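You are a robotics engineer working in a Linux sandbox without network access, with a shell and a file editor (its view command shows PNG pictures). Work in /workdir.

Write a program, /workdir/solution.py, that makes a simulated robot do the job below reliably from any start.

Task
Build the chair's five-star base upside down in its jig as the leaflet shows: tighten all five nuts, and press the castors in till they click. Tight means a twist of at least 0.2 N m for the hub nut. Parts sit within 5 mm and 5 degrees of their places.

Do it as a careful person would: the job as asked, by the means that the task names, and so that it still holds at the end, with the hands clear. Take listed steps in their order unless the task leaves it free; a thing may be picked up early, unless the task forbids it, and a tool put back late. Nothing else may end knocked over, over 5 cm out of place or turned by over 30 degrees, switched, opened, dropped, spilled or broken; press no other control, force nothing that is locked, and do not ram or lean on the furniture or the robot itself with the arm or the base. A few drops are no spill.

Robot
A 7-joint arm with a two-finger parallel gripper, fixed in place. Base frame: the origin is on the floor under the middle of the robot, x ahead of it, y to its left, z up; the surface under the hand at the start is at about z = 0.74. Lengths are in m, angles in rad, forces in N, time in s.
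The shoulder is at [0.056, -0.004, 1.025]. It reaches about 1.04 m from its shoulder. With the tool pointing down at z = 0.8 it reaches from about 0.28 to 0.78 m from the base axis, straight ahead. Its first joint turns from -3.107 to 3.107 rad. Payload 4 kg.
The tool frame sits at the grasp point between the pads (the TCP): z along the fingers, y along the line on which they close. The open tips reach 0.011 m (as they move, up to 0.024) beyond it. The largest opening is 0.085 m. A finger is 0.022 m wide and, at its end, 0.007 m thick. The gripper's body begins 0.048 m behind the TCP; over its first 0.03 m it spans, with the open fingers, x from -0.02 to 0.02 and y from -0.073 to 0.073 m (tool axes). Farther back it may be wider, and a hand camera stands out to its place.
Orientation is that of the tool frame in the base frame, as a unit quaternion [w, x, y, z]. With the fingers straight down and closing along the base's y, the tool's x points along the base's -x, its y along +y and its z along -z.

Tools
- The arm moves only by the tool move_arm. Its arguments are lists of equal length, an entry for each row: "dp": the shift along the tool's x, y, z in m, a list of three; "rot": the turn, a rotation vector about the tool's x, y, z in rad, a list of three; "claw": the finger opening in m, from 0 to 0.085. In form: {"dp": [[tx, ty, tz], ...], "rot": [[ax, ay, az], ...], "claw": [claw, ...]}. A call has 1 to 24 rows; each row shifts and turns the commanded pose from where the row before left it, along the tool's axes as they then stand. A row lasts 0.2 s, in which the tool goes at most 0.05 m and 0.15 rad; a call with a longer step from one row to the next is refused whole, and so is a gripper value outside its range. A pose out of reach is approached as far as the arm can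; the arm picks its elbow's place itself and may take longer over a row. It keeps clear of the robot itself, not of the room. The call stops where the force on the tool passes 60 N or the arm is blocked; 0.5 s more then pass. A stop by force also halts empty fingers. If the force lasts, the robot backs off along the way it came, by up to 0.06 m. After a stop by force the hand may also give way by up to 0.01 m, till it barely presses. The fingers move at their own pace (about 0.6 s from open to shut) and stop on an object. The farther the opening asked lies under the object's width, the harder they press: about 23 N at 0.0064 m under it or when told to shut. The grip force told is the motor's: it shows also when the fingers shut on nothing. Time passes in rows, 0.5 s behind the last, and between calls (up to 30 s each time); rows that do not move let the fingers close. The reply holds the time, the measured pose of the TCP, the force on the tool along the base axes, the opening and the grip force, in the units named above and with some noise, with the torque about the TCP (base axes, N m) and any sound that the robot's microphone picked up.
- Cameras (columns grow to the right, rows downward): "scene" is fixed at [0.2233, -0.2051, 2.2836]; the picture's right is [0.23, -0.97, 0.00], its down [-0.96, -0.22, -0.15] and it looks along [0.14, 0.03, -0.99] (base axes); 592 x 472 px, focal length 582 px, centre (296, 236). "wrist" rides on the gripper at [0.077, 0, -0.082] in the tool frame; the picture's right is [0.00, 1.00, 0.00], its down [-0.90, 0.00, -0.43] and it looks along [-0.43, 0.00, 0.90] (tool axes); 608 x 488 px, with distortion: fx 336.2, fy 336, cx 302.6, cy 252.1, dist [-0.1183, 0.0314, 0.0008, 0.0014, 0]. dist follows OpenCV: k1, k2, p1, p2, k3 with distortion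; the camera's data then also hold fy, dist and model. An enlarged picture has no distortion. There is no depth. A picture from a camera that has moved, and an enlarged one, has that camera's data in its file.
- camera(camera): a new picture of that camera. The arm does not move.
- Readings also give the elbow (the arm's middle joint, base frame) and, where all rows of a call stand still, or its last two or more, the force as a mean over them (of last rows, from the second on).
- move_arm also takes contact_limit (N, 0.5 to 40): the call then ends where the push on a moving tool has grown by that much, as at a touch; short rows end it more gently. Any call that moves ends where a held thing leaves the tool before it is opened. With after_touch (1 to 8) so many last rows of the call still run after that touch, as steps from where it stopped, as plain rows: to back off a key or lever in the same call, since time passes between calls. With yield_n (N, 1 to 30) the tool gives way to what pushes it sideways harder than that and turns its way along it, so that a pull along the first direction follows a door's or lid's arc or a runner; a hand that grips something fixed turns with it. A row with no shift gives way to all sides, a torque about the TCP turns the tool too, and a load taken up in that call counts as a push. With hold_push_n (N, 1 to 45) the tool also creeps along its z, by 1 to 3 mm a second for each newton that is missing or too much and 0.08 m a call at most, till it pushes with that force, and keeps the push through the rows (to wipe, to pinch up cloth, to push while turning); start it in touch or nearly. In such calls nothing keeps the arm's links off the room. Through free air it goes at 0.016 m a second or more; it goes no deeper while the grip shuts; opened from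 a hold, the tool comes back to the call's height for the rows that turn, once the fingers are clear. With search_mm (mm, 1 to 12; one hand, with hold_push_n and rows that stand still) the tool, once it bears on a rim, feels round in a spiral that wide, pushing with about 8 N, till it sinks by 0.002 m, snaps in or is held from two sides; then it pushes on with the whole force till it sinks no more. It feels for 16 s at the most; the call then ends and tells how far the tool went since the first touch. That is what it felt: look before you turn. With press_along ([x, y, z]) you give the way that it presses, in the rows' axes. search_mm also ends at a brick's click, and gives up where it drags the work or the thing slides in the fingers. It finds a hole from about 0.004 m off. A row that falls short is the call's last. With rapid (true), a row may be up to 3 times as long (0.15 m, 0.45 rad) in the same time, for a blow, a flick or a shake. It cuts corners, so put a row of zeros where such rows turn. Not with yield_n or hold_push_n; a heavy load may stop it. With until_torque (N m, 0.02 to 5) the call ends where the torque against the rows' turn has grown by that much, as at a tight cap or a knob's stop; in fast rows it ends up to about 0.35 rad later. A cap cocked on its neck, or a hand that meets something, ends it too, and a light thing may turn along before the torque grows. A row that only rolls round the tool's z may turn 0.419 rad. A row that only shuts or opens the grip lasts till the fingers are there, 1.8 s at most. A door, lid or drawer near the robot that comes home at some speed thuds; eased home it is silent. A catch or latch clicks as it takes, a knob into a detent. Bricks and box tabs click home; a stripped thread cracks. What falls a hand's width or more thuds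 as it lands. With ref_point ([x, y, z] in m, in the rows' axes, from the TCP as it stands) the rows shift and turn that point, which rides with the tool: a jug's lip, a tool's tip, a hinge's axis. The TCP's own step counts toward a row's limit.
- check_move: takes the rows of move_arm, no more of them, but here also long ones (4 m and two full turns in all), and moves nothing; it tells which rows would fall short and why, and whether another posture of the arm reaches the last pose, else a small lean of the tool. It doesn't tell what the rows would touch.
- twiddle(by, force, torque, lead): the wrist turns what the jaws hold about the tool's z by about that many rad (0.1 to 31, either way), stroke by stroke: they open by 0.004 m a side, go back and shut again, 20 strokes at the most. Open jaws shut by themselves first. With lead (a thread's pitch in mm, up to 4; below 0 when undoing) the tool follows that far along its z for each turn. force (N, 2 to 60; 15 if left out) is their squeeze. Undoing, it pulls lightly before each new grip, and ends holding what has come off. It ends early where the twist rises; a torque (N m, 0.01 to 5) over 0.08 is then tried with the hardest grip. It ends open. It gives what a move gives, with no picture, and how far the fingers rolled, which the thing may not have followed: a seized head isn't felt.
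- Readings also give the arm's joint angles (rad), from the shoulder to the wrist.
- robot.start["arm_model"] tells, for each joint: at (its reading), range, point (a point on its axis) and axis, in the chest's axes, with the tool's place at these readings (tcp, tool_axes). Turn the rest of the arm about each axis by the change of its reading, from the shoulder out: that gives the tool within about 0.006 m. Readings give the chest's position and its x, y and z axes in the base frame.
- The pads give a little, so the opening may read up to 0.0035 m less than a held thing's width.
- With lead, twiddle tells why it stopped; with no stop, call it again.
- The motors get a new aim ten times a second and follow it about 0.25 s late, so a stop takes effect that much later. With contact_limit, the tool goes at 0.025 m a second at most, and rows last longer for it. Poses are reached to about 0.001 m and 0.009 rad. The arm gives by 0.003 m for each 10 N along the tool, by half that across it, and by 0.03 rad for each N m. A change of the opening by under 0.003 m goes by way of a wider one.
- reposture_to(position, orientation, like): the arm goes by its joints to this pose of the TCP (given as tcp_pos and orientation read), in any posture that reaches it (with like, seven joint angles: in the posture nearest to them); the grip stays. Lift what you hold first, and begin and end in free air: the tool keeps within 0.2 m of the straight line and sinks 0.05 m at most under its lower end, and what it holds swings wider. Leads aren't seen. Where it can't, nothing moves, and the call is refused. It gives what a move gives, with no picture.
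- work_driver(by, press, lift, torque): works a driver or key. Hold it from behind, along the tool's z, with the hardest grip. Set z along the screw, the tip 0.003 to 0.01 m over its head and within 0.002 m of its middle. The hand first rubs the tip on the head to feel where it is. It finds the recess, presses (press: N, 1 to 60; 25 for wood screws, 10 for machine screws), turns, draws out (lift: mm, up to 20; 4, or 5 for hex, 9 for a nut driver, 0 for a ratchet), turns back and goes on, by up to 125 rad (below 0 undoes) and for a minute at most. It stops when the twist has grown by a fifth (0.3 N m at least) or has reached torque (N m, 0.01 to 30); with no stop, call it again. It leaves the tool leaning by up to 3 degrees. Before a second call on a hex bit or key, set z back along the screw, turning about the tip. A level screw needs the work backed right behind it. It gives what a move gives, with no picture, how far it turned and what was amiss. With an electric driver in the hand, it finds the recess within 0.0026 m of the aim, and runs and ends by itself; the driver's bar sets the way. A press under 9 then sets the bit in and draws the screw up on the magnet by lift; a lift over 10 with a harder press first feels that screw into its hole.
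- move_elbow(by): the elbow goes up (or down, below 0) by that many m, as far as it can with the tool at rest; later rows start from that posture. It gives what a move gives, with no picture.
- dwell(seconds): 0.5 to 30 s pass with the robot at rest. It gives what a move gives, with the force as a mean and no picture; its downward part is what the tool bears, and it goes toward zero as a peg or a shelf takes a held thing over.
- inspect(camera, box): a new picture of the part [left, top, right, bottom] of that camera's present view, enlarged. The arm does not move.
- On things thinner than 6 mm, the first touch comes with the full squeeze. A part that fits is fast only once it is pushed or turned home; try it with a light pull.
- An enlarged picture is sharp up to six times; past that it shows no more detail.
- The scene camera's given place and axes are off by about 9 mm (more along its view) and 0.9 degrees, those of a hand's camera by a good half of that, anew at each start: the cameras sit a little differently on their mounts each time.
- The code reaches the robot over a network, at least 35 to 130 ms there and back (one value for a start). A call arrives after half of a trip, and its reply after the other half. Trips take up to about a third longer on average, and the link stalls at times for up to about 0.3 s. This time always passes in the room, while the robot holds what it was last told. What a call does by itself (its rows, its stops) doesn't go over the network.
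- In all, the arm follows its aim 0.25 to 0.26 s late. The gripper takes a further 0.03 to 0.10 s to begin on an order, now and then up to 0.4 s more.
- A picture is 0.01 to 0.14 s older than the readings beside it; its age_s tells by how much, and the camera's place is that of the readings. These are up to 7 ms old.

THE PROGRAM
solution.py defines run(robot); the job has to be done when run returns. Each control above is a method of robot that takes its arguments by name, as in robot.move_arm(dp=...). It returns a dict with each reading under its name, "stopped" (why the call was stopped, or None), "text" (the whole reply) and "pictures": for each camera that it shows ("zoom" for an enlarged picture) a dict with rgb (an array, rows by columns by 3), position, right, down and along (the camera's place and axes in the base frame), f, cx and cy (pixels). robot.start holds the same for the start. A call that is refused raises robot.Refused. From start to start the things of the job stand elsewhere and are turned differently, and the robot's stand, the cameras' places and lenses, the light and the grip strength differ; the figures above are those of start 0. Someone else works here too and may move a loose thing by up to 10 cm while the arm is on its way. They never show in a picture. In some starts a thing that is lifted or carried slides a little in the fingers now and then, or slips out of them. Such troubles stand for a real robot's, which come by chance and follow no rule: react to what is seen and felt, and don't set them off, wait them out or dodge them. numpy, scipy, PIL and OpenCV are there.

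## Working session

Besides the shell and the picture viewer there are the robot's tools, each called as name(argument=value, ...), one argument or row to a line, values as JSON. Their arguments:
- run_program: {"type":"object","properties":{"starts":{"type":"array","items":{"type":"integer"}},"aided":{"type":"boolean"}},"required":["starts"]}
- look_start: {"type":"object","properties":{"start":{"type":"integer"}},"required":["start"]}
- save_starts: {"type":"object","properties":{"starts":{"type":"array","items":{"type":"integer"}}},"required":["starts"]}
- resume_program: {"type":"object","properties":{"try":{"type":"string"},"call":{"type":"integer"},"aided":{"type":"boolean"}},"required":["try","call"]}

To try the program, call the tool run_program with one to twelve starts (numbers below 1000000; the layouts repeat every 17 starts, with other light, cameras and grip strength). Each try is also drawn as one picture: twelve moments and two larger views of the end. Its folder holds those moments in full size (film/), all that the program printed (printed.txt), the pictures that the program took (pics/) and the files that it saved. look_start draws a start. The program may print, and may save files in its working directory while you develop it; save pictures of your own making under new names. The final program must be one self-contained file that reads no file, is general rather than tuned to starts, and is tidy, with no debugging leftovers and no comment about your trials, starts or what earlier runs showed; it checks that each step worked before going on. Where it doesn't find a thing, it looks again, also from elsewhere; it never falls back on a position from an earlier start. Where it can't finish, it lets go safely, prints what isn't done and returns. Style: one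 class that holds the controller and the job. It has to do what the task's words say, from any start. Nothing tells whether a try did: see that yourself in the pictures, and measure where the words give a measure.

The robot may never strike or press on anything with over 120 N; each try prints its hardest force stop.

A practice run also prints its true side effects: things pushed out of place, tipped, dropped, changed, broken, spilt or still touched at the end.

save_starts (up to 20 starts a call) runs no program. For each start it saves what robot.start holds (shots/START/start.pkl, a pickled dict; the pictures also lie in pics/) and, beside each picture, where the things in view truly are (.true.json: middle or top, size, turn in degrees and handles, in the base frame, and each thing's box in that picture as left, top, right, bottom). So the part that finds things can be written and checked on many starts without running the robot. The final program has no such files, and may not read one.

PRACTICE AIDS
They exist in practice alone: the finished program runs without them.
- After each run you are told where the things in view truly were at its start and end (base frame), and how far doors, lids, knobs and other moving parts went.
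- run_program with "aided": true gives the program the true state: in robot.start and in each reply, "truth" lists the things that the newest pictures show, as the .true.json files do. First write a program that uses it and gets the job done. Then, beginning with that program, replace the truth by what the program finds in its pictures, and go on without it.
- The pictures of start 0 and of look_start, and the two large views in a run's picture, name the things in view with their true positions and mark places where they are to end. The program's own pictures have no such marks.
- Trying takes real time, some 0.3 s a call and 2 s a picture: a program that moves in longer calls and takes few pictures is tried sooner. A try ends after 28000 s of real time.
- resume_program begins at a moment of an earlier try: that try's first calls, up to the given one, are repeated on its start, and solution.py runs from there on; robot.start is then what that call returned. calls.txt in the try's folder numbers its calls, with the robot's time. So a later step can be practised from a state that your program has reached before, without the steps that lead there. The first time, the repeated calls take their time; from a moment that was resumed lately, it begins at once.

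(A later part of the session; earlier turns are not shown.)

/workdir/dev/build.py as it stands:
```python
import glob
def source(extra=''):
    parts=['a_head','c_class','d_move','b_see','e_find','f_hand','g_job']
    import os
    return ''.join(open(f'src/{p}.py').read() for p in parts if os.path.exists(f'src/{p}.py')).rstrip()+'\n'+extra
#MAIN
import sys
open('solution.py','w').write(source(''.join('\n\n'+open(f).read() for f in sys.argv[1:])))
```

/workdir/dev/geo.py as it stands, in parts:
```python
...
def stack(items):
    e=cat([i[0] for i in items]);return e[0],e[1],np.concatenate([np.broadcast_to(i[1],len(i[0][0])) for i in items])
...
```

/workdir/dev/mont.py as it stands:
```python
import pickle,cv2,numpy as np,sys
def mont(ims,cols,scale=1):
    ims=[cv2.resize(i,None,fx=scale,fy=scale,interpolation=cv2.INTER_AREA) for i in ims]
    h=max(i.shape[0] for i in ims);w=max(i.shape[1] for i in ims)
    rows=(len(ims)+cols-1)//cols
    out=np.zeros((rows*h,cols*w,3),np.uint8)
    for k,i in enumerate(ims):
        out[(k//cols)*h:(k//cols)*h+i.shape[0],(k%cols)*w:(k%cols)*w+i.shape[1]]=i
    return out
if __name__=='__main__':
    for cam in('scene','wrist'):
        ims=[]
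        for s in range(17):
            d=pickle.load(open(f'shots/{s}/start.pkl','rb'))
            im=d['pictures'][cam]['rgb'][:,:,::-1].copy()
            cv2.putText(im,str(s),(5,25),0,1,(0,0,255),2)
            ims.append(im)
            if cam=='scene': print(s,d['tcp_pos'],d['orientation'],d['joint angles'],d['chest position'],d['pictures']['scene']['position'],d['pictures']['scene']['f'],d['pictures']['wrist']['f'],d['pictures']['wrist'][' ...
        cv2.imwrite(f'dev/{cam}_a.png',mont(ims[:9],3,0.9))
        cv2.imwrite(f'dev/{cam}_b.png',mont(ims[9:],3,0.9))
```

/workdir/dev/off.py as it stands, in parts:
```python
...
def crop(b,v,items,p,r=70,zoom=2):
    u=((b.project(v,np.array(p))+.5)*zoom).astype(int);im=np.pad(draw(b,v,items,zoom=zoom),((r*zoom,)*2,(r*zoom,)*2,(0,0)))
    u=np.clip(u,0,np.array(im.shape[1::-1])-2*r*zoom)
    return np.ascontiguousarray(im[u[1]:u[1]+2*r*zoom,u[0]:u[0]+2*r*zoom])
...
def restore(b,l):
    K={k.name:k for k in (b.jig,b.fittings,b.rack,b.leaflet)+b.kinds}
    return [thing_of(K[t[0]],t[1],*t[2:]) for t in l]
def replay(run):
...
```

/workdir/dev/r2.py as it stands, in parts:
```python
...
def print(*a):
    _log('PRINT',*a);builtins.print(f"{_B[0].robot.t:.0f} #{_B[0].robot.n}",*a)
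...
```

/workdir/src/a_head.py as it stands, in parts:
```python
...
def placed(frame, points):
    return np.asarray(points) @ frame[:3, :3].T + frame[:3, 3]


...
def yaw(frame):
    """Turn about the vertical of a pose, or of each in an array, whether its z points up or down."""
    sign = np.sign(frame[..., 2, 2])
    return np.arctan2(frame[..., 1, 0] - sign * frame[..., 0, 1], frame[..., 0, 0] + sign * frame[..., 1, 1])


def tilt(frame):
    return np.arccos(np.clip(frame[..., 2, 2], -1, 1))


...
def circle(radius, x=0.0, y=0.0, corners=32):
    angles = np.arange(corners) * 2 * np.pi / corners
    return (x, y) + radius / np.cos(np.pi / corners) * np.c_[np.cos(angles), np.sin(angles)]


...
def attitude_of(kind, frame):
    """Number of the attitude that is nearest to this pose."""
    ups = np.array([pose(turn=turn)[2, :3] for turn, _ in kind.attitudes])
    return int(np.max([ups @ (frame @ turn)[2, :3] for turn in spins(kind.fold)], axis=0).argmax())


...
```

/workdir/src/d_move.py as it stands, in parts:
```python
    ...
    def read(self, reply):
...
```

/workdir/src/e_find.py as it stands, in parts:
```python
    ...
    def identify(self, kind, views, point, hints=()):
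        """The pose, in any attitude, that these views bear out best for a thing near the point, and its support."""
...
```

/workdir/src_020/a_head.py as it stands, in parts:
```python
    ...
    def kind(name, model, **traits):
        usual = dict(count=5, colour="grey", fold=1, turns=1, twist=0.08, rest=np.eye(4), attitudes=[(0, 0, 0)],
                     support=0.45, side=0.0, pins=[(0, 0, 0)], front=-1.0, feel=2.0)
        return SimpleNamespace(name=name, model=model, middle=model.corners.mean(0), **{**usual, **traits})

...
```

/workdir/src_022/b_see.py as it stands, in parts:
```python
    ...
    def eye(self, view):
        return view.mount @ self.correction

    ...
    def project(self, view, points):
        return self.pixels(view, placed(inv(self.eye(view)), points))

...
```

```bash
cd /workdir && cut -c1-230 runs/023_start3/log.txt | grep -v 'lead  ' | head -60; echo; cut -c1-230 runs/023_start2/log.txt | grep -E 'PLAN|locate|PRINT|REPOSE|heard|pick'
```

```text
   57.2 #26 stock ['jig', "jig's fittings", 'leaflet', 'rack'] [1, 5, 1, 5, 5]
   83.8 #30 pick    hub    d [0.1 1.4 0. ] r [0.    0.    0.002] 0.79 w 0.0721 
   83.8 #30 PLAN hub at [ 0.706 -0.482  0.77 ] att 0 cost 0.05 place 0 pinch [0.    0.    0.032] lean 0.36 -> att 0 at [ 0.575 -0.151  0.782] lean 0.36
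   99.5 #40   move_arm: heard None stopped the held thing left the tool (injected) F [-0.2, 0.1, -0.2] at [0.637, -0.2676, 0.815] q [-0.201, 0.815, 0.271, 1.508, -0.073, 0.513, -0.396]
   99.5 #40 PRINT hub: the hub slipped out of the fingers
  128.2 #56 locate  hub    d [ -2.1 -17.6   4.9] r [ 0.013  0.186 -3.017] 0.78 w 0.0854 at [ 0.647 -0.302  0.78 ] tilt 7 yaw -173 att 0 TRUTH [0.64, -0.302, 0.78] 7 -83.0
  148.3 #59 pick    hub    d [0.1 0.3 0. ] r [ 0.  0. -0.] 0.84 w 0.0724 
  148.3 #59 PLAN hub at [ 0.647 -0.302  0.78 ] att 0 cost 0.01 place 0 pinch [0.    0.    0.032] lean 0.12 -> att 0 at [ 0.575 -0.151  0.782] lean 0.00
  160.5 #69 grip    hub    d [-0.4  1.1  0.4] r [-0.009 -0.    -0.005] 0.83 w 0.0575 
  176.1 #79 low     hub    d [-0.  -0.4  0.4] r [ 0.002 -0.003  0.004] -6.41 w 0.0575 
  188.5 #86 review  hub    d [ 0.5 -0.3 -0.5] r [0.003 0.007 0.003] 0.78 w 0.0723 
  196.4 #90 pick    leg    d [-7.3 -4.4  0. ] r [ 0.     0.    -0.031] 0.07 w 0.0425 
  196.4 #90 PRINT leg: the leg is no longer where it was seen
  223.8 #105 locate  leg    d [  4. -76. -30.] r [0.    0.004 1.61 ] 0.72 w 0.0853 at [0.691 0.204 0.759] tilt 0 yaw 92 att 0 TRUTH [0.691, 0.205, 0.759] 0 92.0
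  250.2 #108 pick    leg    d [-0.4  0.2  0. ] r [ 0.    -0.    -0.001] 0.79 w 0.0426 
  250.2 #108 PLAN leg at [0.691 0.204 0.759] att 0 cost 0.08 place 4 pinch [0.078 0.    0.016] lean 0.06 -> att 0 at [ 0.711 -0.25   0.779] lean 0.06
  267.9 #123   move_arm: heard None stopped the held thing left the tool (injected) F [-0.2, -0.2, 0.0] at [0.7238, -0.0051, 0.828] q [0.042, 1.0, 0.154, 0.951, -0.166, 1.147, 0.386]
  267.9 #123 PRINT leg: the leg slipped out of the fingers
  297.7 #139 locate  leg    d [ 75.8   0.7 -14.9] r [ 0.228 -2.108 -2.108] 0.47 w 0.0852 at [0.687 0.062 0.755] tilt 90 yaw -168 att 2 TRUTH [0.687, 0.064, 0.755] 90 -168.0
  324.2 #142 pick    leg    d [-0.7  0.4  0. ] r [ 0.    -0.002 -0.   ] 0.53 w 0.0425 
  324.2 #142 PLAN leg at [0.687 0.062 0.755] att 2 cost 0.44 place None pinch [0.078 0.    0.014] lean 0.48 -> att 1 at [0.654 0.084 0.857] lean 1.09
  350.6 #164   move_arm: heard None stopped stopped in row 3: the force on the tool changed by as much as was asked; the commanded pose now lies on the row's line, as far along as the tool got F [-0.1, -0.5, -0.1] at [0.6506, 0.09
  352.9 #166   move_arm: heard None stopped stopped in row 3: the force on the tool changed by as much as was asked; the commanded pose now lies on the row's line, as far along as the tool got F [0.3, 0.2, -0.4] at [0.6503, 0.0977
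  383.6 #183 locate  leg    d [  16.6    9.4 -102.9] r [ 0.411 -1.53   0.414] 0.55 w 0.0853 at [0.654 0.083 0.857] tilt 90 yaw 30 att 1 TRUTH [0.654, 0.084, 0.857] 90 30.0
  419.4 #189 pick    leg    d [-1.5 -0.4  0. ] r [ 0.003 -0.     0.   ] 0.17 w 0.0426 
  419.4 #189 PRINT leg: the leg is no longer where it was seen
  450.9 #205 locate  leg    d [-55.8 -47.9 -30. ] r [0.  0.  0.7] 0.64 w 0.0854 at [0.761 0.175 0.759] tilt 0 yaw 40 att 0 TRUTH [0.762, 0.176, 0.759] 0 40.0
  484.3 #209 pick    leg    d [0.1 0.3 0. ] r [ 0.     0.    -0.004] 0.79 w 0.0421 
  484.3 #209 PLAN leg at [0.761 0.175 0.759] att 0 cost 0.08 place 4 pinch [0.078 0.    0.016] lean 0.06 -> att 0 at [ 0.711 -0.25   0.779] lean 0.06
  501.8 #225   move_arm: heard None stopped the held thing left the tool (injected) F [-1.1, 0.6, 2.5] at [0.7515, 0.0612, 0.8132] q [-0.009, 1.204, -0.29, 0.572, 0.216, 1.398, -1.401]
  501.8 #225 PRINT leg: the leg slipped out of the fingers
  530.4 #241 locate  leg    d [ 12.9 -57.6  -9.7] r [-1.217 -1.15   1.234] 0.56 w 0.0854 at [0.711 0.103 0.757] tilt 88 yaw 91 att 3 TRUTH [0.712, 0.103, 0.761] 90 89.0
  557.6 #245 pick    leg    d [-0.2 -0.9  0. ] r [-0.    -0.004  0.   ] 0.56 w 0.0414 
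  557.6 #245 PLAN leg at [0.711 0.102 0.757] att 3 cost 0.20 place None pinch [0.078 0.    0.014] lean 0.54 -> att 1 at [0.654 0.084 0.857] lean 1.06
  614.0 #279 locate  leg    d [ -16.4   -8.3 -100.7] r [-1.853 -0.613 -1.859] 0.57 w 0.0853 at [0.65  0.088 0.857] tilt 90 yaw -144 att 1 TRUTH [0.65, 0.088, 0.857] 90 -106.0
  649.0 #282 pick    leg    d [-5.9  7.5  0. ] r [-0.008 -0.    -0.   ] 0.68 w 0.0427 
  675.3 #286 REPOSE [-0.21  1.1  -0.58  0.36  0.02  2.05 -0.82] want [0.55 0.64 0.   1.62 0.8  0.89 1.1 ] err [-0.0034 -0.0313  0.1296] [-1.6154 -0.0326 -2.4173]
  685.4 #290 pick    leg    d [ 4.6 -5.1  0. ] r [-0.047 -0.    -0.   ] 0.52 w 0.0423 
  715.5 #293 REPOSE [0.5  1.07 0.61 0.44 0.   2.05 0.92] want [-0.16  1.26  0.    0.33 -0.52  1.98 -0.93] err [0.0462 0.0555 0.1047] [ 1.2419 -0.1129  1.6065]
  716.5 #295 PRINT leg: the arm can't get there: it found no way there; nothing moved
  745.5 #298 REPOSE [0.51 1.02 0.61 0.47 0.01 2.05 0.9 ] want [-0.16  1.26  0.    0.33 -0.52  1.98 -0.93] err [0.0629 0.0599 0.1146] [ 1.2227 -0.1304  1.5817]
  746.3 #300 PRINT leg: the arm can't get there: it found no way there; nothing moved
  772.2 #303 pick    leg    d [ 2.  -2.8  0. ] r [-0.033 -0.    -0.   ] 0.41 w 0.0426 
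  788.9 #306 REPOSE [0.5  1.09 0.6  0.38 0.02 2.05 1.15] want [-0.2   1.19  0.    0.49 -0.56  1.83 -0.83] err [0.0202 0.0667 0.1131] [1.3921 0.1302 1.7972]
  799.5 #310 pick    leg    d [-4.4  6.9  0. ] r [0.011 0.    0.   ] 0.58 w 0.0420 
  826.7 #314 REPOSE [-0.26  1.11 -0.66  0.42  0.01  2.05 -0.88] want [0.58 0.75 0.   1.45 0.76 1.09 1.13] err [ 0.0189 -0.0455  0.1282] [-1.7646 -0.1795 -2.2772]
  836.9 #318 pick    leg    d [ 4.1 -6.7  0. ] r [-0.036 -0.    -0.   ] 0.47 w 0.0419 
  862.4 #320 pick    leg    d [-0.4 -1.7  0. ] r [-0.034 -0.    -0.   ] 0.49 w 0.0419 
  862.4 #320 PLAN leg at [0.651 0.083 0.857] att 1 cost 0.15 place None pinch [0.078 0.    0.014] lean 0.66 -> att 1 at [0.654 0.084 0.857] lean 0.66
  876.0 #330 REPOSE [0.31 1.27 0.27 0.38 0.05 2.06 0.53] want [-0.19  0.93  0.    1.17 -0.68  1.27 -1.1 ] err [ 0.0342  0.0286 -0.0234] [ 1.357  -0.0222  1.7909]
  876.9 #332 PRINT leg: the arm can't get there: it found no way there; nothing moved
  886.9 #339   move_arm: heard None stopped stopped in row 4: the force on the tool changed by as much as was asked; the commanded pose now lies on the row's line, as far along as the tool got F [0.7, -0.4, -2.8] at [0.6502, 0.089
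  917.8 #357 locate  leg    d [ -18.8    3.  -101.5] r [-2.198 -0.025 -2.224] 0.51 w 0.0847 at [0.653 0.088 0.858] tilt 89 yaw -179 att 1 TRUTH [0.654, 0.089, 0.857] 90 -178.0
  955.2 #362 REPOSE [0.35 1.   0.28 0.43 0.05 2.04 0.76] want [-0.26  0.9   0.    1.14 -0.65  1.36 -1.06] err [0.021  0.0553 0.1183] [ 1.2603 -0.1102  2.1046]
  966.2 #366 pick    leg    d [-0.8  1.1  0. ] r [0.026 0.    0.   ] 0.6 w 0.0420 
  966.2 #366 PLAN leg at [0.652 0.089 0.858] att 1 cost 0.15 place None pinch [0.078 0.    0.014] lean 0.66 -> att 1 at [0.654 0.084 0.857] lean 0.66
  979.2 #376 REPOSE [-0.04  1.26 -0.36  0.4   0.02  2.06 -0.55] want [0.44 1.06 0.   0.87 0.59 1.53 1.01] err [ 0.0496 -0.0258 -0.0203] [-1.1856 -0.0241 -1.5473]
  980.0 #378 PRINT leg: the arm can't get there: it found no way there; nothing moved
  982.3 #380 REPOSE [-0.02  1.23 -0.3   0.44 -0.01  2.06 -0.49] want [0.44 1.06 0.   0.87 0.59 1.53 1.01] err [ 0.0622 -0.0243 -0.013 ] [-1.1502 -0.0369 -1.5112]
  983.1 #382 PRINT leg: the arm can't get there: it found no way there; nothing moved

   97.4 #34 pick    hub    d [-0.1 -0.   0. ] r [ 0.  0. -0.] 0.65 w 0.0725 
   97.4 #34 PLAN hub at [ 0.731 -0.335  0.77 ] att 0 cost 0.01 place 0 pinch [0.    0.    0.032] lean 0.18 -> att 0 at [0.575 0.05  0.782] lean 0.18
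  147.5 #66 PRINT no topple plan 1
  147.5 #66 PRINT no topple plan 2
  158.1 #70 pick    leg    d [-0.1  0.2  0. ] r [ 0.  0. -0.] 0.64 w 0.0416 
  158.1 #70 PLAN leg at [0.735 0.39  0.759] att 0 cost 0.23 place 0 pinch [0.078 0.    0.016] lean 0.21 -> att 0 at [0.711 0.148 0.779] lean 0.18
  215.0 #104 pick    leg    d [-0.1  0.1  0. ] r [ 0.     0.    -0.001] 0.7 w 0.0424 
  215.0 #104 PLAN leg at [0.511 0.525 0.759] att 0 cost 0.02 place 4 pinch [0.078 0.    0.016] lean 0.00 -> att 0 at [ 0.711 -0.049  0.779] lean 0.00
  271.4 #137 pick    leg    d [-0.3  0.2  0. ] r [ 0.     0.    -0.002] 0.71 w 0.0421 
  271.4 #137 PLAN leg at [0.606 0.396 0.759] att 0 cost 0.02 place 1 pinch [0.078 0.    0.016] lean 0.00 -> att 0 at [0.524 0.209 0.779] lean 0.00
  286.0 #149   move_arm: heard None stopped the held thing left the tool (injected) F [0.4, 0.0, 0.7] at [0.5472, 0.2155, 0.8534] q [0.422, 0.71, 0.019, 1.475, -0.021, 0.953, -1.717]
  286.0 #149 PRINT leg: the leg slipped out of the fingers
  315.3 #165 locate  leg    d [  9.7 -54.8 -30. ] r [0.018 0.02  1.696] 0.68 w 0.0853 at [0.571 0.284 0.759] tilt 1 yaw 97 att 0 TRUTH [0.571, 0.284, 0.759] 0 97.0
  337.8 #168 pick    leg    d [-0.2  0.   0. ] r [ 0.    -0.    -0.004] 0.7 w 0.0423 
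  337.8 #168 PLAN leg at [0.572 0.284 0.759] att 0 cost 0.03 place 1 pinch [0.078 0.    0.016] lean 0.06 -> att 0 at [0.524 0.209 0.779] lean 0.06
  397.9 #209 pick    leg    d [-0.5  0.1  0. ] r [ 0.     0.    -0.002] 0.69 w 0.0425 
  397.9 #209 PLAN leg at [0.425 0.508 0.759] att 0 cost 0.05 place 3 pinch [0.078 0.    0.016] lean 0.12 -> att 0 at [ 0.523 -0.109  0.779] lean 0.12
  414.5 #222   move_arm: heard None stopped the held thing left the tool (injected) F [1.2, -0.2, -0.6] at [0.5567, 0.243, 0.838] q [0.574, 0.731, 0.119, 1.501, 0.014, 0.838, -0.869]
  414.5 #222 PRINT leg: the leg slipped out of the fingers
  444.9 #238 locate  leg    d [-46.8 121.6  -4.1] r [ 1.678 -0.978 -0.707] 0.45 w 0.0851 at [0.556 0.346 0.761] tilt 108 yaw -60 att 2 TRUTH [0.555, 0.352, 0.755] 90 122.0
  479.7 #242 pick    leg    d [ 5.9 -6.4  0. ] r [-0.    -0.015  0.005] 0.35 w 0.0422 
  479.7 #242 PRINT leg: the leg is no longer where it was seen
  512.4 #258 locate  leg    d [-48.9 125.4  -5. ] r [ 1.668 -0.975 -0.706] 0.45 w 0.0855 at [0.554 0.35  0.761] tilt 107 yaw -61 att 2 TRUTH [0.555, 0.352, 0.755] 90 122.0
  547.1 #266 locate  leg    d [-35.7  98.3   5. ] r [ 1.67  -0.975 -0.712] 0.44 w 0.0855 at [0.553 0.351 0.761] tilt 107 yaw -61 att 2 TRUTH [0.555, 0.352, 0.755] 90 122.0
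  580.8 #274 locate  leg    d [-67.2  32.2   5.2] r [-3.06   0.044 -0.028] 0.21 w 0.0855 at [0.369 0.71  0.758] tilt 175 yaw -2 att 4 TRUTH [0.369, 0.531, 0.759] 0 87.0
  618.8 #282 locate  leg    d [-37.7 102.4  -5.2] r [ 1.659 -0.975 -0.71 ] 0.44 w 0.0855 at [0.553 0.351 0.761] tilt 107 yaw -61 att 2 TRUTH [0.555, 0.352, 0.755] 90 122.0
  655.6 #291 locate  leg    d [-36.9 101.2   5.5] r [ 1.698 -0.998 -0.697] 0.43 w 0.0855 at [0.551 0.355 0.761] tilt 109 yaw -61 att 2 TRUTH [0.555, 0.352, 0.755] 90 122.0
  710.4 #310 locate  leg    d [-47.  124.8  -3.4] r [ 1.681 -0.976 -0.708] 0.45 w 0.0855 at [0.556 0.346 0.762] tilt 108 yaw -60 att 2 TRUTH [0.555, 0.352, 0.755] 90 122.0
  744.3 #314 pick    leg    d [ 1.4 -1.9  0. ] r [-0.    -0.002  0.001] 0.33 w 0.0419 
  744.3 #314 PRINT leg: the leg is no longer where it was seen
  776.8 #330 locate  leg    d [-48.7 125.5  -3.6] r [ 1.703 -0.997 -0.698] 0.41 w 0.0852 at [0.554 0.35  0.761] tilt 109 yaw -61 att 2 TRUTH [0.555, 0.352, 0.755] 90 122.0
  811.7 #338 locate  leg    d [-37.5 102.    4.9] r [ 1.675 -0.982 -0.706] 0.46 w 0.0852 at [0.551 0.355 0.761] tilt 108 yaw -61 att 2 TRUTH [0.555, 0.352, 0.755] 90 122.0
  846.6 #342 pick    leg    d [ 0.9 -1.7  0. ] r [ 0.     0.001 -0.   ] 0.4 w 0.0417 
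  846.6 #342 PLAN leg at [0.552 0.353 0.761] att 2 cost 0.32 place None pinch [0.078 0.    0.014] lean 0.78 -> att 1 at [0.529 0.464 0.857] lean 0.78
  874.6 #360   move_arm: heard thud stopped None F [-0.1, 0.9, 0.5] at [0.53, 0.4537, 0.8428] q [0.641, 1.1, 0.499, 1.068, -1.218, 1.466, -0.974]
  906.3 #376 locate  leg    d [ 82.9 -70.7  -2.2] r [-0.902 -1.837  1.611] 0.33 w 0.0851 at [0.41  0.636 0.762] tilt 98 yaw 128 att 3 TRUTH [0.445, 0.578, 0.755] 90 -56.0
  942.6 #384 locate  leg    d [-47.4 -72.5 -14.9] r [1.198 1.226 1.226] 0.22 w 0.0852 at [0.225 0.301 0.755] tilt 90 yaw 91 att 2 TRUTH [0.369, 0.531, 0.759] 0 88.0
  977.0 #392 locate  leg    d [-110.8  118.3  -11.3] r [-1.471  0.73  -0.692] 0.28 w 0.0853 at [0.496 0.514 0.757] tilt 92 yaw -53 att 3 TRUTH [0.445, 0.578, 0.755] 90 -56.0
 1035.8 #412 locate  leg    d [-48.   37.4 -14.9] r [-1.447  0.722 -0.722] 0.42 w 0.0847 at [0.449 0.589 0.755] tilt 90 yaw -53 att 3 TRUTH [0.445, 0.578, 0.755] 90 -56.0
 1071.2 #420 locate  leg    d [-75.7  67.9   3.5] r [-1.568  0.84  -0.74 ] 0.44 w 0.0848 at [0.445 0.582 0.757] tilt 99 yaw -56 att 3 TRUTH [0.445, 0.578, 0.755] 90 -56.0
 1101.3 #424 PRINT sim time limit
```

```bash
cd /workdir && cat dev/off.py dev/t13.py; cut -c1-230 runs/023_start5/log.txt | sed -n '/PLAN castor/,$p' | grep -vE 'lead  |click  '; cut -c1-230 runs/023_start1/log.txt | grep -E 'PLAN|locate|PRINT|REPOSE|heard|pick'
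```

```text
"""offline harness: loads pieces of the program with a fake robot"""
import sys,glob,json,pickle,os,time
sys.path.insert(0,'dev')
from mont import mont
import numpy as np,cv2
np.set_printoptions(precision=4,suppress=True,linewidth=200)
exec(open('dev/build.py').read().split('#MAIN')[0]);exec(compile(source(),'solution','exec'))
_s=pickle.load(open('shots/0/start.pkl','rb'))
class Fake:
    start=_s
    def camera(s,camera): return {'pictures':{'wrist':s.d}}
def draw(b,v,items,cover=(),zoom=1):
    im=cv2.resize(np.ascontiguousarray(v.rgb[:,:,::-1]),None,fx=zoom,fy=zoom,interpolation=cv2.INTER_CUBIC)
    for k,(m,T) in enumerate(items):
        e=b.outline(m,T,v,cover)
        for u in b.project(v,placed(T,e[:,0])): cv2.circle(im,tuple((((u+.5)*zoom-.5)*16).round().astype(int)),12,[(0,0,255),(255,0,255),(0,255,255),(255,0,0)][k%4],-1,cv2.LINE_AA,4)
    return im
def crop(b,v,items,p,r=70,zoom=2):
    u=((b.project(v,np.array(p))+.5)*zoom).astype(int);im=np.pad(draw(b,v,items,zoom=zoom),((r*zoom,)*2,(r*zoom,)*2,(0,0)))
    u=np.clip(u,0,np.array(im.shape[1::-1])-2*r*zoom)
    return np.ascontiguousarray(im[u[1]:u[1]+2*r*zoom,u[0]:u[0]+2*r*zoom])
def show(T): return np.r_[T[:3,3],tilt(T),yaw(T)]
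class Views:
    def __init__(s,b,fs,log): s.b,s.fs,s.log,s.c=b,fs,log,{}
    def __len__(s): return len(s.log)
    def __getitem__(s,i):
        if isinstance(i,slice): return [s[k] for k in range(*i.indices(len(s)))]
        if i not in s.c:
            b=s.b;f=s.fs[i];d=json.load(open(f));d['rgb']=cv2.imread(f[:-4]+'png')[:,:,::-1].copy();b.robot.d=d;b.tool,b.width=s.log[i];v=b.picture();v.rgb=d['rgb'];s.c[i]=v
        return s.c[i]
def restore(b,l):
    K={k.name:k for k in (b.jig,b.fittings,b.rack,b.leaflet)+b.kinds}
    return [thing_of(K[t[0]],t[1],*t[2:]) for t in l]
def replay(run):
    st=pickle.load(open(f'runs/{run}/state.pkl','rb'));b=ChairBase(Fake());b.correction=st['cal'];b.table_tint=st['tint'];b.table=st['jig'][2,3];b.camera_in_tool=st['cam']
    b.note=lambda *a:None
    b.fixed=restore(b,st['fixed']) if 'fixed' in st else [thing_of(b.jig,st['jig']),thing_of(b.fittings,st['jig'])]
    fs=[f for f in sorted(glob.glob(f'runs/{run}/pics/*.json'),key=lambda f:int(os.path.basename(f).split('_')[0])) if '/000_' not in f and 'true' not in f and 'scene' not in f]
    V=Views(b,fs,st['log'])
    if isinstance(st['desk'],tuple):
        f=b.fixed;b.fixed=[];grid,colour=b.chart(V[:5],"table",0.0);b.fixed=f
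        patches = ndimage.label(ndimage.binary_opening(colour > 0.3, iterations=2))[0]
        b.desk = ConvexHull(grid[patches == np.argmax(np.bincount(patches.ravel())[1:]) + 1, :2])
    else: b.desk=ConvexHull(st['desk'])
    return b,V,st
exec(open('dev/off.py').read())
out=sys.argv[1];ims=[]
for a in sys.argv[2:]:
    n,k=a.split(':');run=f'020_start{n}';b,V,st=replay(run);e=st['events'][int(k)]
    b.fixed=restore(b,pickle.load(open(f'dev/fixed_{run}.pkl','rb')))
    b.built=restore(b,e['built'][1:]);b.dbg=1;b.loose=restore(b,e['loose']);K={k.name:k for k in b.kinds};kind=K[e['kind']]
    views=V[e['pics'][0]+1:e['pics'][1]];near=placed(e['frame'],kind.middle);t=time.time()
    P=b.strangers(kind,views,near);print(a,kind.name,'near',near,[p[:2] for p in P[:4]],round(time.time()-t,1))
    tr=[t for i in range(*e['pics']) for t in (st['truths'][i] or []) if kind.name in t['name']]
    for p in P[:1]*int(os.environ.get("N",1)):
        F,s=b.identify(kind,views,p);m=placed(F,kind.middle)
        T=min(tr,key=lambda t:norm(np.array(t['centre'])-m)) if tr else None
        print('    ',m,round(float(np.degrees(tilt(F)))),round(float(np.degrees(yaw(F)))),'att',attitude_of(kind,F),'sup',round(float(s),2),round(time.time()-t,1),T and (T['centre'],T.get('tilt'),T.get('yaw')))
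        r=int(max(50,kind.size*1500))
        for v in views[:3]: ims.append(cv2.resize(crop(b,v,[(kind.model,F)],m,r),(260,260)))
    if not P: ims+=[cv2.resize(v.rgb[:,:,::-1],(260,260)) for v in views[:3]]
cv2.imwrite(out,mont(ims,6,1))
  418.8 #242 PLAN castor at [ 0.329 -0.684  0.792] att 0 cost 0.18 place 4 pinch [0.019 0.    0.063] lean 0.36 -> att 0 at [ 0.807 -0.319  0.82 ] lean 0.41
  436.4 #256   move_arm: heard None stopped the held thing left the tool (injected) F [-0.1, 0.3, 0.0] at [0.4114, -0.5236, 0.8593] q [-1.059, 1.258, 0.227, 0.333, -0.44, 1.859, -0.642]
  436.4 #256 PRINT castor: the castor slipped out of the fingers
  466.0 #272 locate  castor d [-15.1 -55.9 -21. ] r [-0.611  0.792  1.208] 0.69 w 0.0849 at [ 0.415 -0.512  0.756] tilt 54 yaw 75 att 0 TRUTH [0.415, -0.513, 0.755] 55 75.0
  490.9 #275 pick    castor d [-0.3 -0.1  0. ] r [ 0.001  0.    -0.001] 0.72 w 0.0660 
  490.9 #275 PLAN castor at [ 0.414 -0.512  0.756] att 0 cost 0.13 place 4 pinch [0.019 0.    0.063] lean 0.48 -> att 0 at [ 0.807 -0.319  0.82 ] lean 0.45
  512.4 #288 grip    castor d [-2.2  1.5  2.7] r [-0.    -0.034  0.009] 0.69 w 0.0523 
  512.4 #288 base    leg    d [ 1.1 -0.3  0. ] r [ 0.     0.    -0.003] 0.65 w 0.0523 
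  527.2 #301 grip    castor d [-1.1 -0.2  0.2] r [-0.    -0.011 -0.003] 0.72 w 0.0523 
  527.2 #301 base    leg    d [ 0.3 -0.1  0. ] r [ 0.     0.    -0.002] 0.68 w 0.0523 
  540.1 #311 grip    castor d [-0.  -0.5  0.5] r [ 0.    -0.006  0.   ] 0.73 w 0.0523 
  540.1 #311 base    leg    d [-0.6 -0.7  0. ] r [0.    0.    0.003] 0.6 w 0.0523 
  570.5 #334   move_arm: heard snap stopped None F [-10.3, 5.3, 6.5] at [0.8057, -0.3197, 0.8458] q [-0.449, 1.189, -0.337, 0.588, 0.482, 1.028, 2.728]
  585.1 #341 base    leg    d [-1.3  0.4  0. ] r [ 0.     0.    -0.003] 0.52 w 0.0666 
  585.1 #341 review  castor d [-1.3  0.1  1.5] r [-0.003 -0.019  0.012] 0.7 w 0.0666 
  589.9 #343 pick    castor d [0.5 0.6 0. ] r [ 0.    -0.    -0.002] 0.69 w 0.0666 
  589.9 #343 PLAN castor at [ 0.329 -0.606  0.792] att 0 cost 0.14 place 0 pinch [0.019 0.    0.063] lean 0.24 -> att 0 at [0.806 0.017 0.82 ] lean 0.29
  611.4 #358 grip    castor d [-0.4  0.5  0.6] r [ 0.003  0.004 -0.013] 0.73 w 0.0529 
  611.4 #358 base    leg    d [-0.2  0.8  0. ] r [ 0.     0.    -0.005] 0.6 w 0.0529 
  636.1 #375   move_arm: heard snap stopped None F [-2.2, -1.2, 4.3] at [0.806, 0.0156, 0.8502] q [-0.031, 1.075, 0.084, 0.75, -0.291, 1.105, -2.368]
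  649.8 #382 base    leg    d [ 0.5 -1.3  0. ] r [0.    0.    0.006] 0.54 w 0.0663 
  649.8 #382 review  castor d [ 0.7 -0.7  1.2] r [-0.01  -0.014  0.001] 0.61 w 0.0663 
  659.5 #385 pick    castor d [ 0.3  0.3 -0. ] r [-0.     0.     0.004] 0.69 w 0.0663 
  659.5 #385 PLAN castor at [ 0.329 -0.523  0.792] att 0 cost 0.13 place 3 pinch [0.019 0.    0.063] lean 0.30 -> att 0 at [ 0.485 -0.424  0.82 ] lean 0.35
  672.8 #393   move_arm: heard None stopped the held thing left the tool (injected) F [0.1, -0.3, 0.5] at [0.3954, -0.488, 0.8684] q [-1.033, 1.096, -0.047, 0.653, -0.058, 1.695, -0.316]
  672.8 #393 PRINT castor: the castor slipped out of the fingers
  702.6 #409 locate  castor d [ -4.8 -56.4 -21. ] r [-0.69   0.754  1.361] 0.67 w 0.0849 at [ 0.375 -0.457  0.756] tilt 54 yaw 85 att 0 TRUTH [0.376, -0.458, 0.755] 55 85.0
  727.8 #412 pick    castor d [0.2 0.3 0. ] r [-0.003 -0.     0.002] 0.44 w 0.0658 
  727.8 #412 PRINT castor: the castor is no longer where it was seen
  755.8 #427 locate  castor d [ -4.1 -45.1 -12.9] r [-0.679  0.75   1.365] 0.65 w 0.0848 at [ 0.375 -0.457  0.756] tilt 53 yaw 85 att 0 TRUTH [0.376, -0.458, 0.755] 55 85.0
  788.6 #431 pick    castor d [-0.3  0.1  0. ] r [ 0.001 -0.    -0.001] 0.68 w 0.0660 
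  788.6 #431 PLAN castor at [ 0.375 -0.457  0.756] att 0 cost 1.31 place None pinch [ 0.019 -0.018  0.063] lean 0.13 -> att 0 at [ 0.408 -0.27   0.755] lean 0.12
  811.0 #449   move_arm: heard None stopped stopped in row 3: the force on the tool changed by as much as was asked; the commanded pose now lies on the row's line, as far along as the tool got F [0.4, -0.4, -0.4] at [0.4368, -0.26
  841.9 #466 locate  castor d [-23.  -39.  -12.3] r [-0.492  0.851  0.963] 0.69 w 0.0850 at [ 0.408 -0.27   0.756] tilt 54 yaw 60 att 0 TRUTH [0.408, -0.271, 0.755] 55 60.0
  871.4 #470 pick    castor d [-0.2 -0.4  0. ] r [-0.001 -0.     0.001] 0.72 w 0.0666 
  871.4 #470 PLAN castor at [ 0.408 -0.27   0.756] att 0 cost 0.12 place 3 pinch [0.019 0.    0.063] lean 0.60 -> att 0 at [ 0.485 -0.424  0.82 ] lean 0.34
  888.0 #480 grip    castor d [-0.2 -0.5 -0.2] r [ 0.     0.009 -0.006] 0.67 w 0.0524 
  888.0 #480 base    leg    d [1.  0.1 0. ] r [ 0.     0.    -0.002] 0.62 w 0.0524 
  911.4 #496   move_arm: heard snap stopped None F [0.6, 0.7, 2.3] at [0.4862, -0.4234, 0.8451] q [-0.925, 0.895, -0.6, 1.365, 0.932, 1.105, 1.286]
  924.4 #503 base    leg    d [-0.1 -0.1  0. ] r [0.    0.    0.003] 0.79 w 0.0663 
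  924.4 #503 review  castor d [ 0.7 -0.5  1.1] r [ 0.001 -0.014 -0.007] 0.75 w 0.0663 
  927.5 #505 pick    castor d [0.1 0.6 0. ] r [-0.     0.     0.004] 0.68 w 0.0663 
  927.5 #505 PLAN castor at [ 0.329 -0.444  0.792] att 0 cost 0.10 place 1 pinch [0.019 0.    0.063] lean 0.18 -> att 0 at [0.487 0.124 0.82 ] lean 0.23
  937.5 #512   move_arm: heard None stopped the held thing left the tool (injected) F [-0.3, -1.2, 0.8] at [0.3871, -0.3963, 0.9125] q [-0.96, 0.555, 0.035, 1.569, -0.227, 0.96, -1.826]
  937.5 #512 PRINT castor: the castor slipped out of the fingers
  966.2 #528 locate  castor d [-42.2  40.9  -8.2] r [ 1.939 -0.748  1.669] 0.69 w 0.0853 at [ 0.386 -0.472  0.767] tilt 99 yaw -42 att 1 TRUTH [0.386, -0.473, 0.766] 98 -42.0
  995.4 #531 pick    castor d [-0.1 -0.7  0. ] r [-0. -0.  0.] 0.55 w 0.0665 
  995.4 #531 PLAN castor at [ 0.386 -0.473  0.767] att 1 cost 0.01 place None pinch [0.019 0.    0.063] lean 0.12 -> att 1 at [ 0.408 -0.27   0.766] lean 0.13
 1013.6 #544   move_arm: heard None stopped stopped in row 3: the force on the tool changed by as much as was asked; the commanded pose now lies on the row's line, as far along as the tool got F [-1.1, -0.1, 0.7] at [0.4247, -0.27
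 1016.1 #546   move_arm: heard None stopped stopped in row 2: the force on the tool changed by as much as was asked; the commanded pose now lies on the row's line, as far along as the tool got F [0.0, -0.6, -0.4] at [0.4236, -0.27
 1018.7 #548   move_arm: heard None stopped stopped in row 2: the force on the tool changed by as much as was asked; the commanded pose now lies on the row's line, as far along as the tool got F [0.2, 0.4, 0.4] at [0.4236, -0.279,
 1051.6 #566 locate  castor d [-40.   23.3 -10.5] r [ 2.078 -0.563  1.786] 0.68 w 0.0850 at [ 0.407 -0.27   0.767] tilt 99 yaw -30 att 1 TRUTH [0.408, -0.27, 0.766] 98 -30.0
 1075.1 #569 pick    castor d [-0.5 -0.6  0. ] r [ 0.012  0.    -0.002] 0.57 w 0.0663 
 1075.1 #569 PLAN castor at [ 0.407 -0.27   0.767] att 1 cost 0.21 place 1 pinch [0.019 0.    0.063] lean 0.66 -> att 0 at [0.487 0.124 0.82 ] lean 1.06
 1099.1 #584 grip    castor d [-1.3  1.2 -0.9] r [-0.007  0.019  0.008] 0.62 w 0.0524 
 1099.1 #584 base    leg    d [ 0.7 -2.2  0. ] r [ 0.     0.    -0.004] 0.7 w 0.0524 
 1100.8 #586 PRINT sim time limit
   87.0 #31 pick    hub    d [ 0.1 -0.4  0. ] r [0.    0.    0.001] 0.85 w 0.0718 
   87.0 #31 PLAN hub at [ 0.72  -0.509  0.77 ] att 0 cost 0.07 place 0 pinch [0.    0.    0.032] lean 0.48 -> att 0 at [ 0.574 -0.15   0.782] lean 0.48
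  164.2 #80 locate  nut    d [ 2.2 -1.4 11.5] r [-2.967  0.031  0.356] 0.47 w 0.0849 at [0.394 0.162 0.752] tilt 164 yaw -1 att 2 TRUTH [0.394, 0.162, 0.747] 0 -69.0
  192.7 #85 pick    nut    d [-0.6  1.3  0. ] r [-0.013 -0.008 -0.053] 0.56 w 0.0379 
  192.7 #85 PLAN nut at [0.394 0.163 0.752] att 2 cost 0.12 place None pinch [0.    0.    0.009] lean 0.30 -> att 1 at [0.389 0.147 0.754] lean 0.82
  214.1 #98   move_arm: heard None stopped stopped in row 4: the force on the tool changed by as much as was asked; the commanded pose now lies on the row's line, as far along as the tool got F [-0.3, 0.0, 1.2] at [0.382, 0.1584, 
  216.4 #100   move_arm: heard None stopped stopped in row 2: the force on the tool changed by as much as was asked; the commanded pose now lies on the row's line, as far along as the tool got F [-0.8, 0.6, 0.7] at [0.3821, 0.1584
  218.8 #102   move_arm: heard None stopped stopped in row 2: the force on the tool changed by as much as was asked; the commanded pose now lies on the row's line, as far along as the tool got F [0.1, 0.4, 0.6] at [0.3821, 0.1583,
  253.8 #122 locate  nut    d [  2.9  -5.3 -11. ] r [-0.    -0.    -2.564] 0.8 w 0.0853 at [0.4   0.128 0.747] tilt 0 yaw -147 att 0 TRUTH [0.4, 0.128, 0.747] 0 107.0
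  278.7 #126 pick    nut    d [-0.2 -0.2  0. ] r [ 0.     0.    -0.019] 0.76 w 0.0375 
  278.7 #126 PLAN nut at [0.4   0.127 0.747] att 0 cost 0.00 place 0 pinch [0.    0.    0.009] lean 0.00 -> att 0 at [ 0.628 -0.111  0.812] lean 0.00
  318.8 #159 PRINT end
```

```bash
cd /workdir && cat > dev/t20.py <<'EOF'
# t20.py out run:event ...   identify on locate events
exec(open('dev/off.py').read())
out=sys.argv[1];ims=[]
for a in sys.argv[2:]:
    run,k=a.split(':');b,V,st=replay(run);e=st['events'][int(k)]
    b.built=restore(b,e['built']);b.dbg=1;b.loose=restore(b,e['loose']);K={k.name:k for k in b.kinds};kind=K[e['kind']]
    views=V[e['pics'][0]:e['pics'][1]];p=e['point'];t=time.time()
    tr=[t for i in range(*e['pics']) for t in (st['truths'][i] or []) if kind.name in t['name']]
    for _ in range(int(os.environ.get("N",1))):
        if os.environ.get('KEEP'): F,s=e['frame'],0
        else: F,s=b.identify(kind,views,p)
        m=placed(F,kind.middle)
        T=min(tr,key=lambda t:norm(np.array(t['centre'])-m)) if tr else None
        print(a,m,round(float(np.degrees(tilt(F)))),round(float(np.degrees(yaw(F)))),'att',attitude_of(kind,F),'sup',round(float(s),2),round(time.time()-t,1),T and (T['centre'],T.get('tilt'),T.get('yaw')))
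    r=int(max(50,kind.size*1300))
    for v in views: ims.append(cv2.resize(crop(b,v,[(kind.model,F)],m,r),(480,480)))
cv2.imwrite(out,mont(ims,4,1))
EOF
export OMP_NUM_THREADS=1 OPENBLAS_NUM_THREADS=1; KEEP=1 python3 dev/t20.py /tmp/a.png 023_start2:1 023_start3:2 023_start3:6
```

```text
023_start2:1 [0.5561 0.3462 0.7611] 108 -60 att 2 sup 0.0 0.0 ([0.555, 0.352, 0.755], 90, 122.0)
023_start3:2 [0.6873 0.0615 0.7549] 90 -168 att 2 sup 0.0 0.0 ([0.687, 0.064, 0.755], 90, -168.0)
023_start3:6 [0.6498 0.0876 0.8572] 90 -144 att 1 sup 0.0 0.0 ([0.65, 0.088, 0.857], 90, -106.0)
```

View /tmp/a.png

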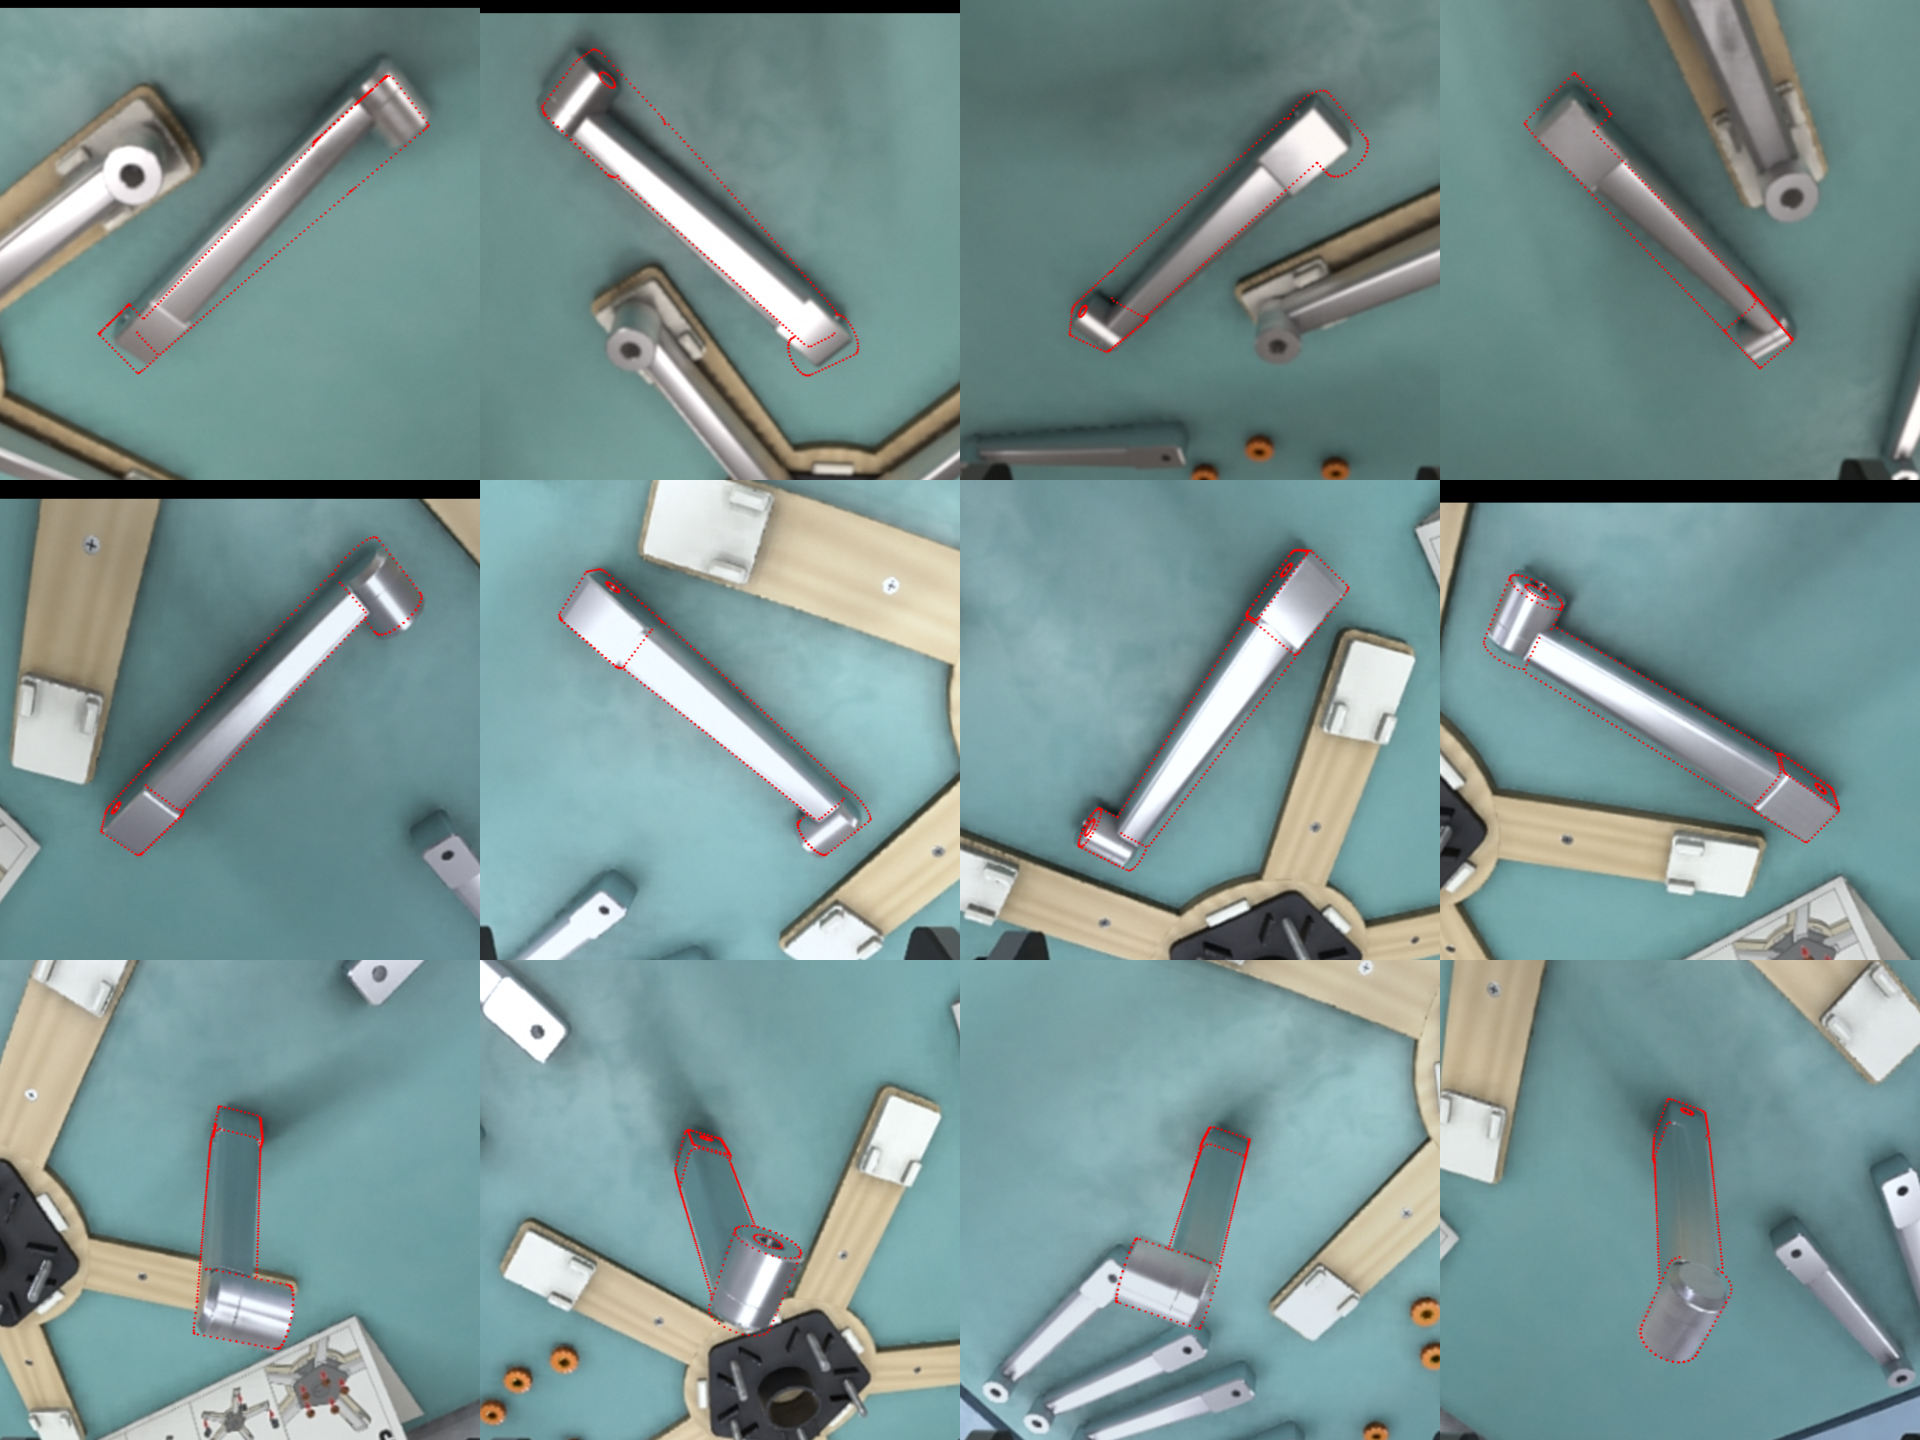

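```bash
cd /workdir && cat > dev/t21.py <<'EOF'
exec(open('dev/off.py').read())
ims=[]
def rect(b,v,F,y,s=7):
    X,Z=np.meshgrid(np.arange(-25*s,230*s)/s/1000,np.arange(48*s,-10*s,-1)/s/1000)
    P=placed(F,np.stack([X,np.full_like(X,y),Z],-1));u=b.project(v,P).astype(np.float32)
    im=cv2.remap(np.ascontiguousarray(v.rgb[:,:,::-1]),u,None,cv2.INTER_CUBIC)
    for x in range(-20,230,10):
        for z in range(0,45,5): cv2.circle(im,((x+25)*s,(48-z)*s),1 if z%10 else 2,(0,0,255),-1)
    return im
b,V,st=replay('023_start3')
for k in (2,5):
    e=st['events'][k];F=e['frame'];sg=np.sign(F[2,1])
    for i in range(*e['pics']):
        c=placed(inv(F),b.eye(V[i])[:3,3]);print(k,i,c)
        if abs(c[2]-.015)<.13: ims.append(rect(b,V[i],F,sg*.013))
    i=e['pics'][1];print(placed(inv(F),b.eye(V[i])[:3,3]));ims.append(rect(b,V[i],F,sg*.013))
cv2.imwrite('/tmp/a.png',np.vstack(ims))
EOF
export OMP_NUM_THREADS=1 OPENBLAS_NUM_THREADS=1; python3 dev/t21.py
```

```text
2 33 [ 0.1868  0.3004 -0.0896]
2 34 [ 0.066   0.3186 -0.0912]
2 35 [0.0485 0.3175 0.1232]
2 36 [0.1642 0.2995 0.1384]
[0.0924 0.179  0.0187]
5 54 [ 0.1441 -0.2942  0.1412]
5 55 [ 0.159  -0.3167  0.0235]
5 56 [-0.0531 -0.3109 -0.0344]
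5 57 [-0.0791 -0.2881  0.1102]
[ 0.2182 -0.1075  0.0243]
```

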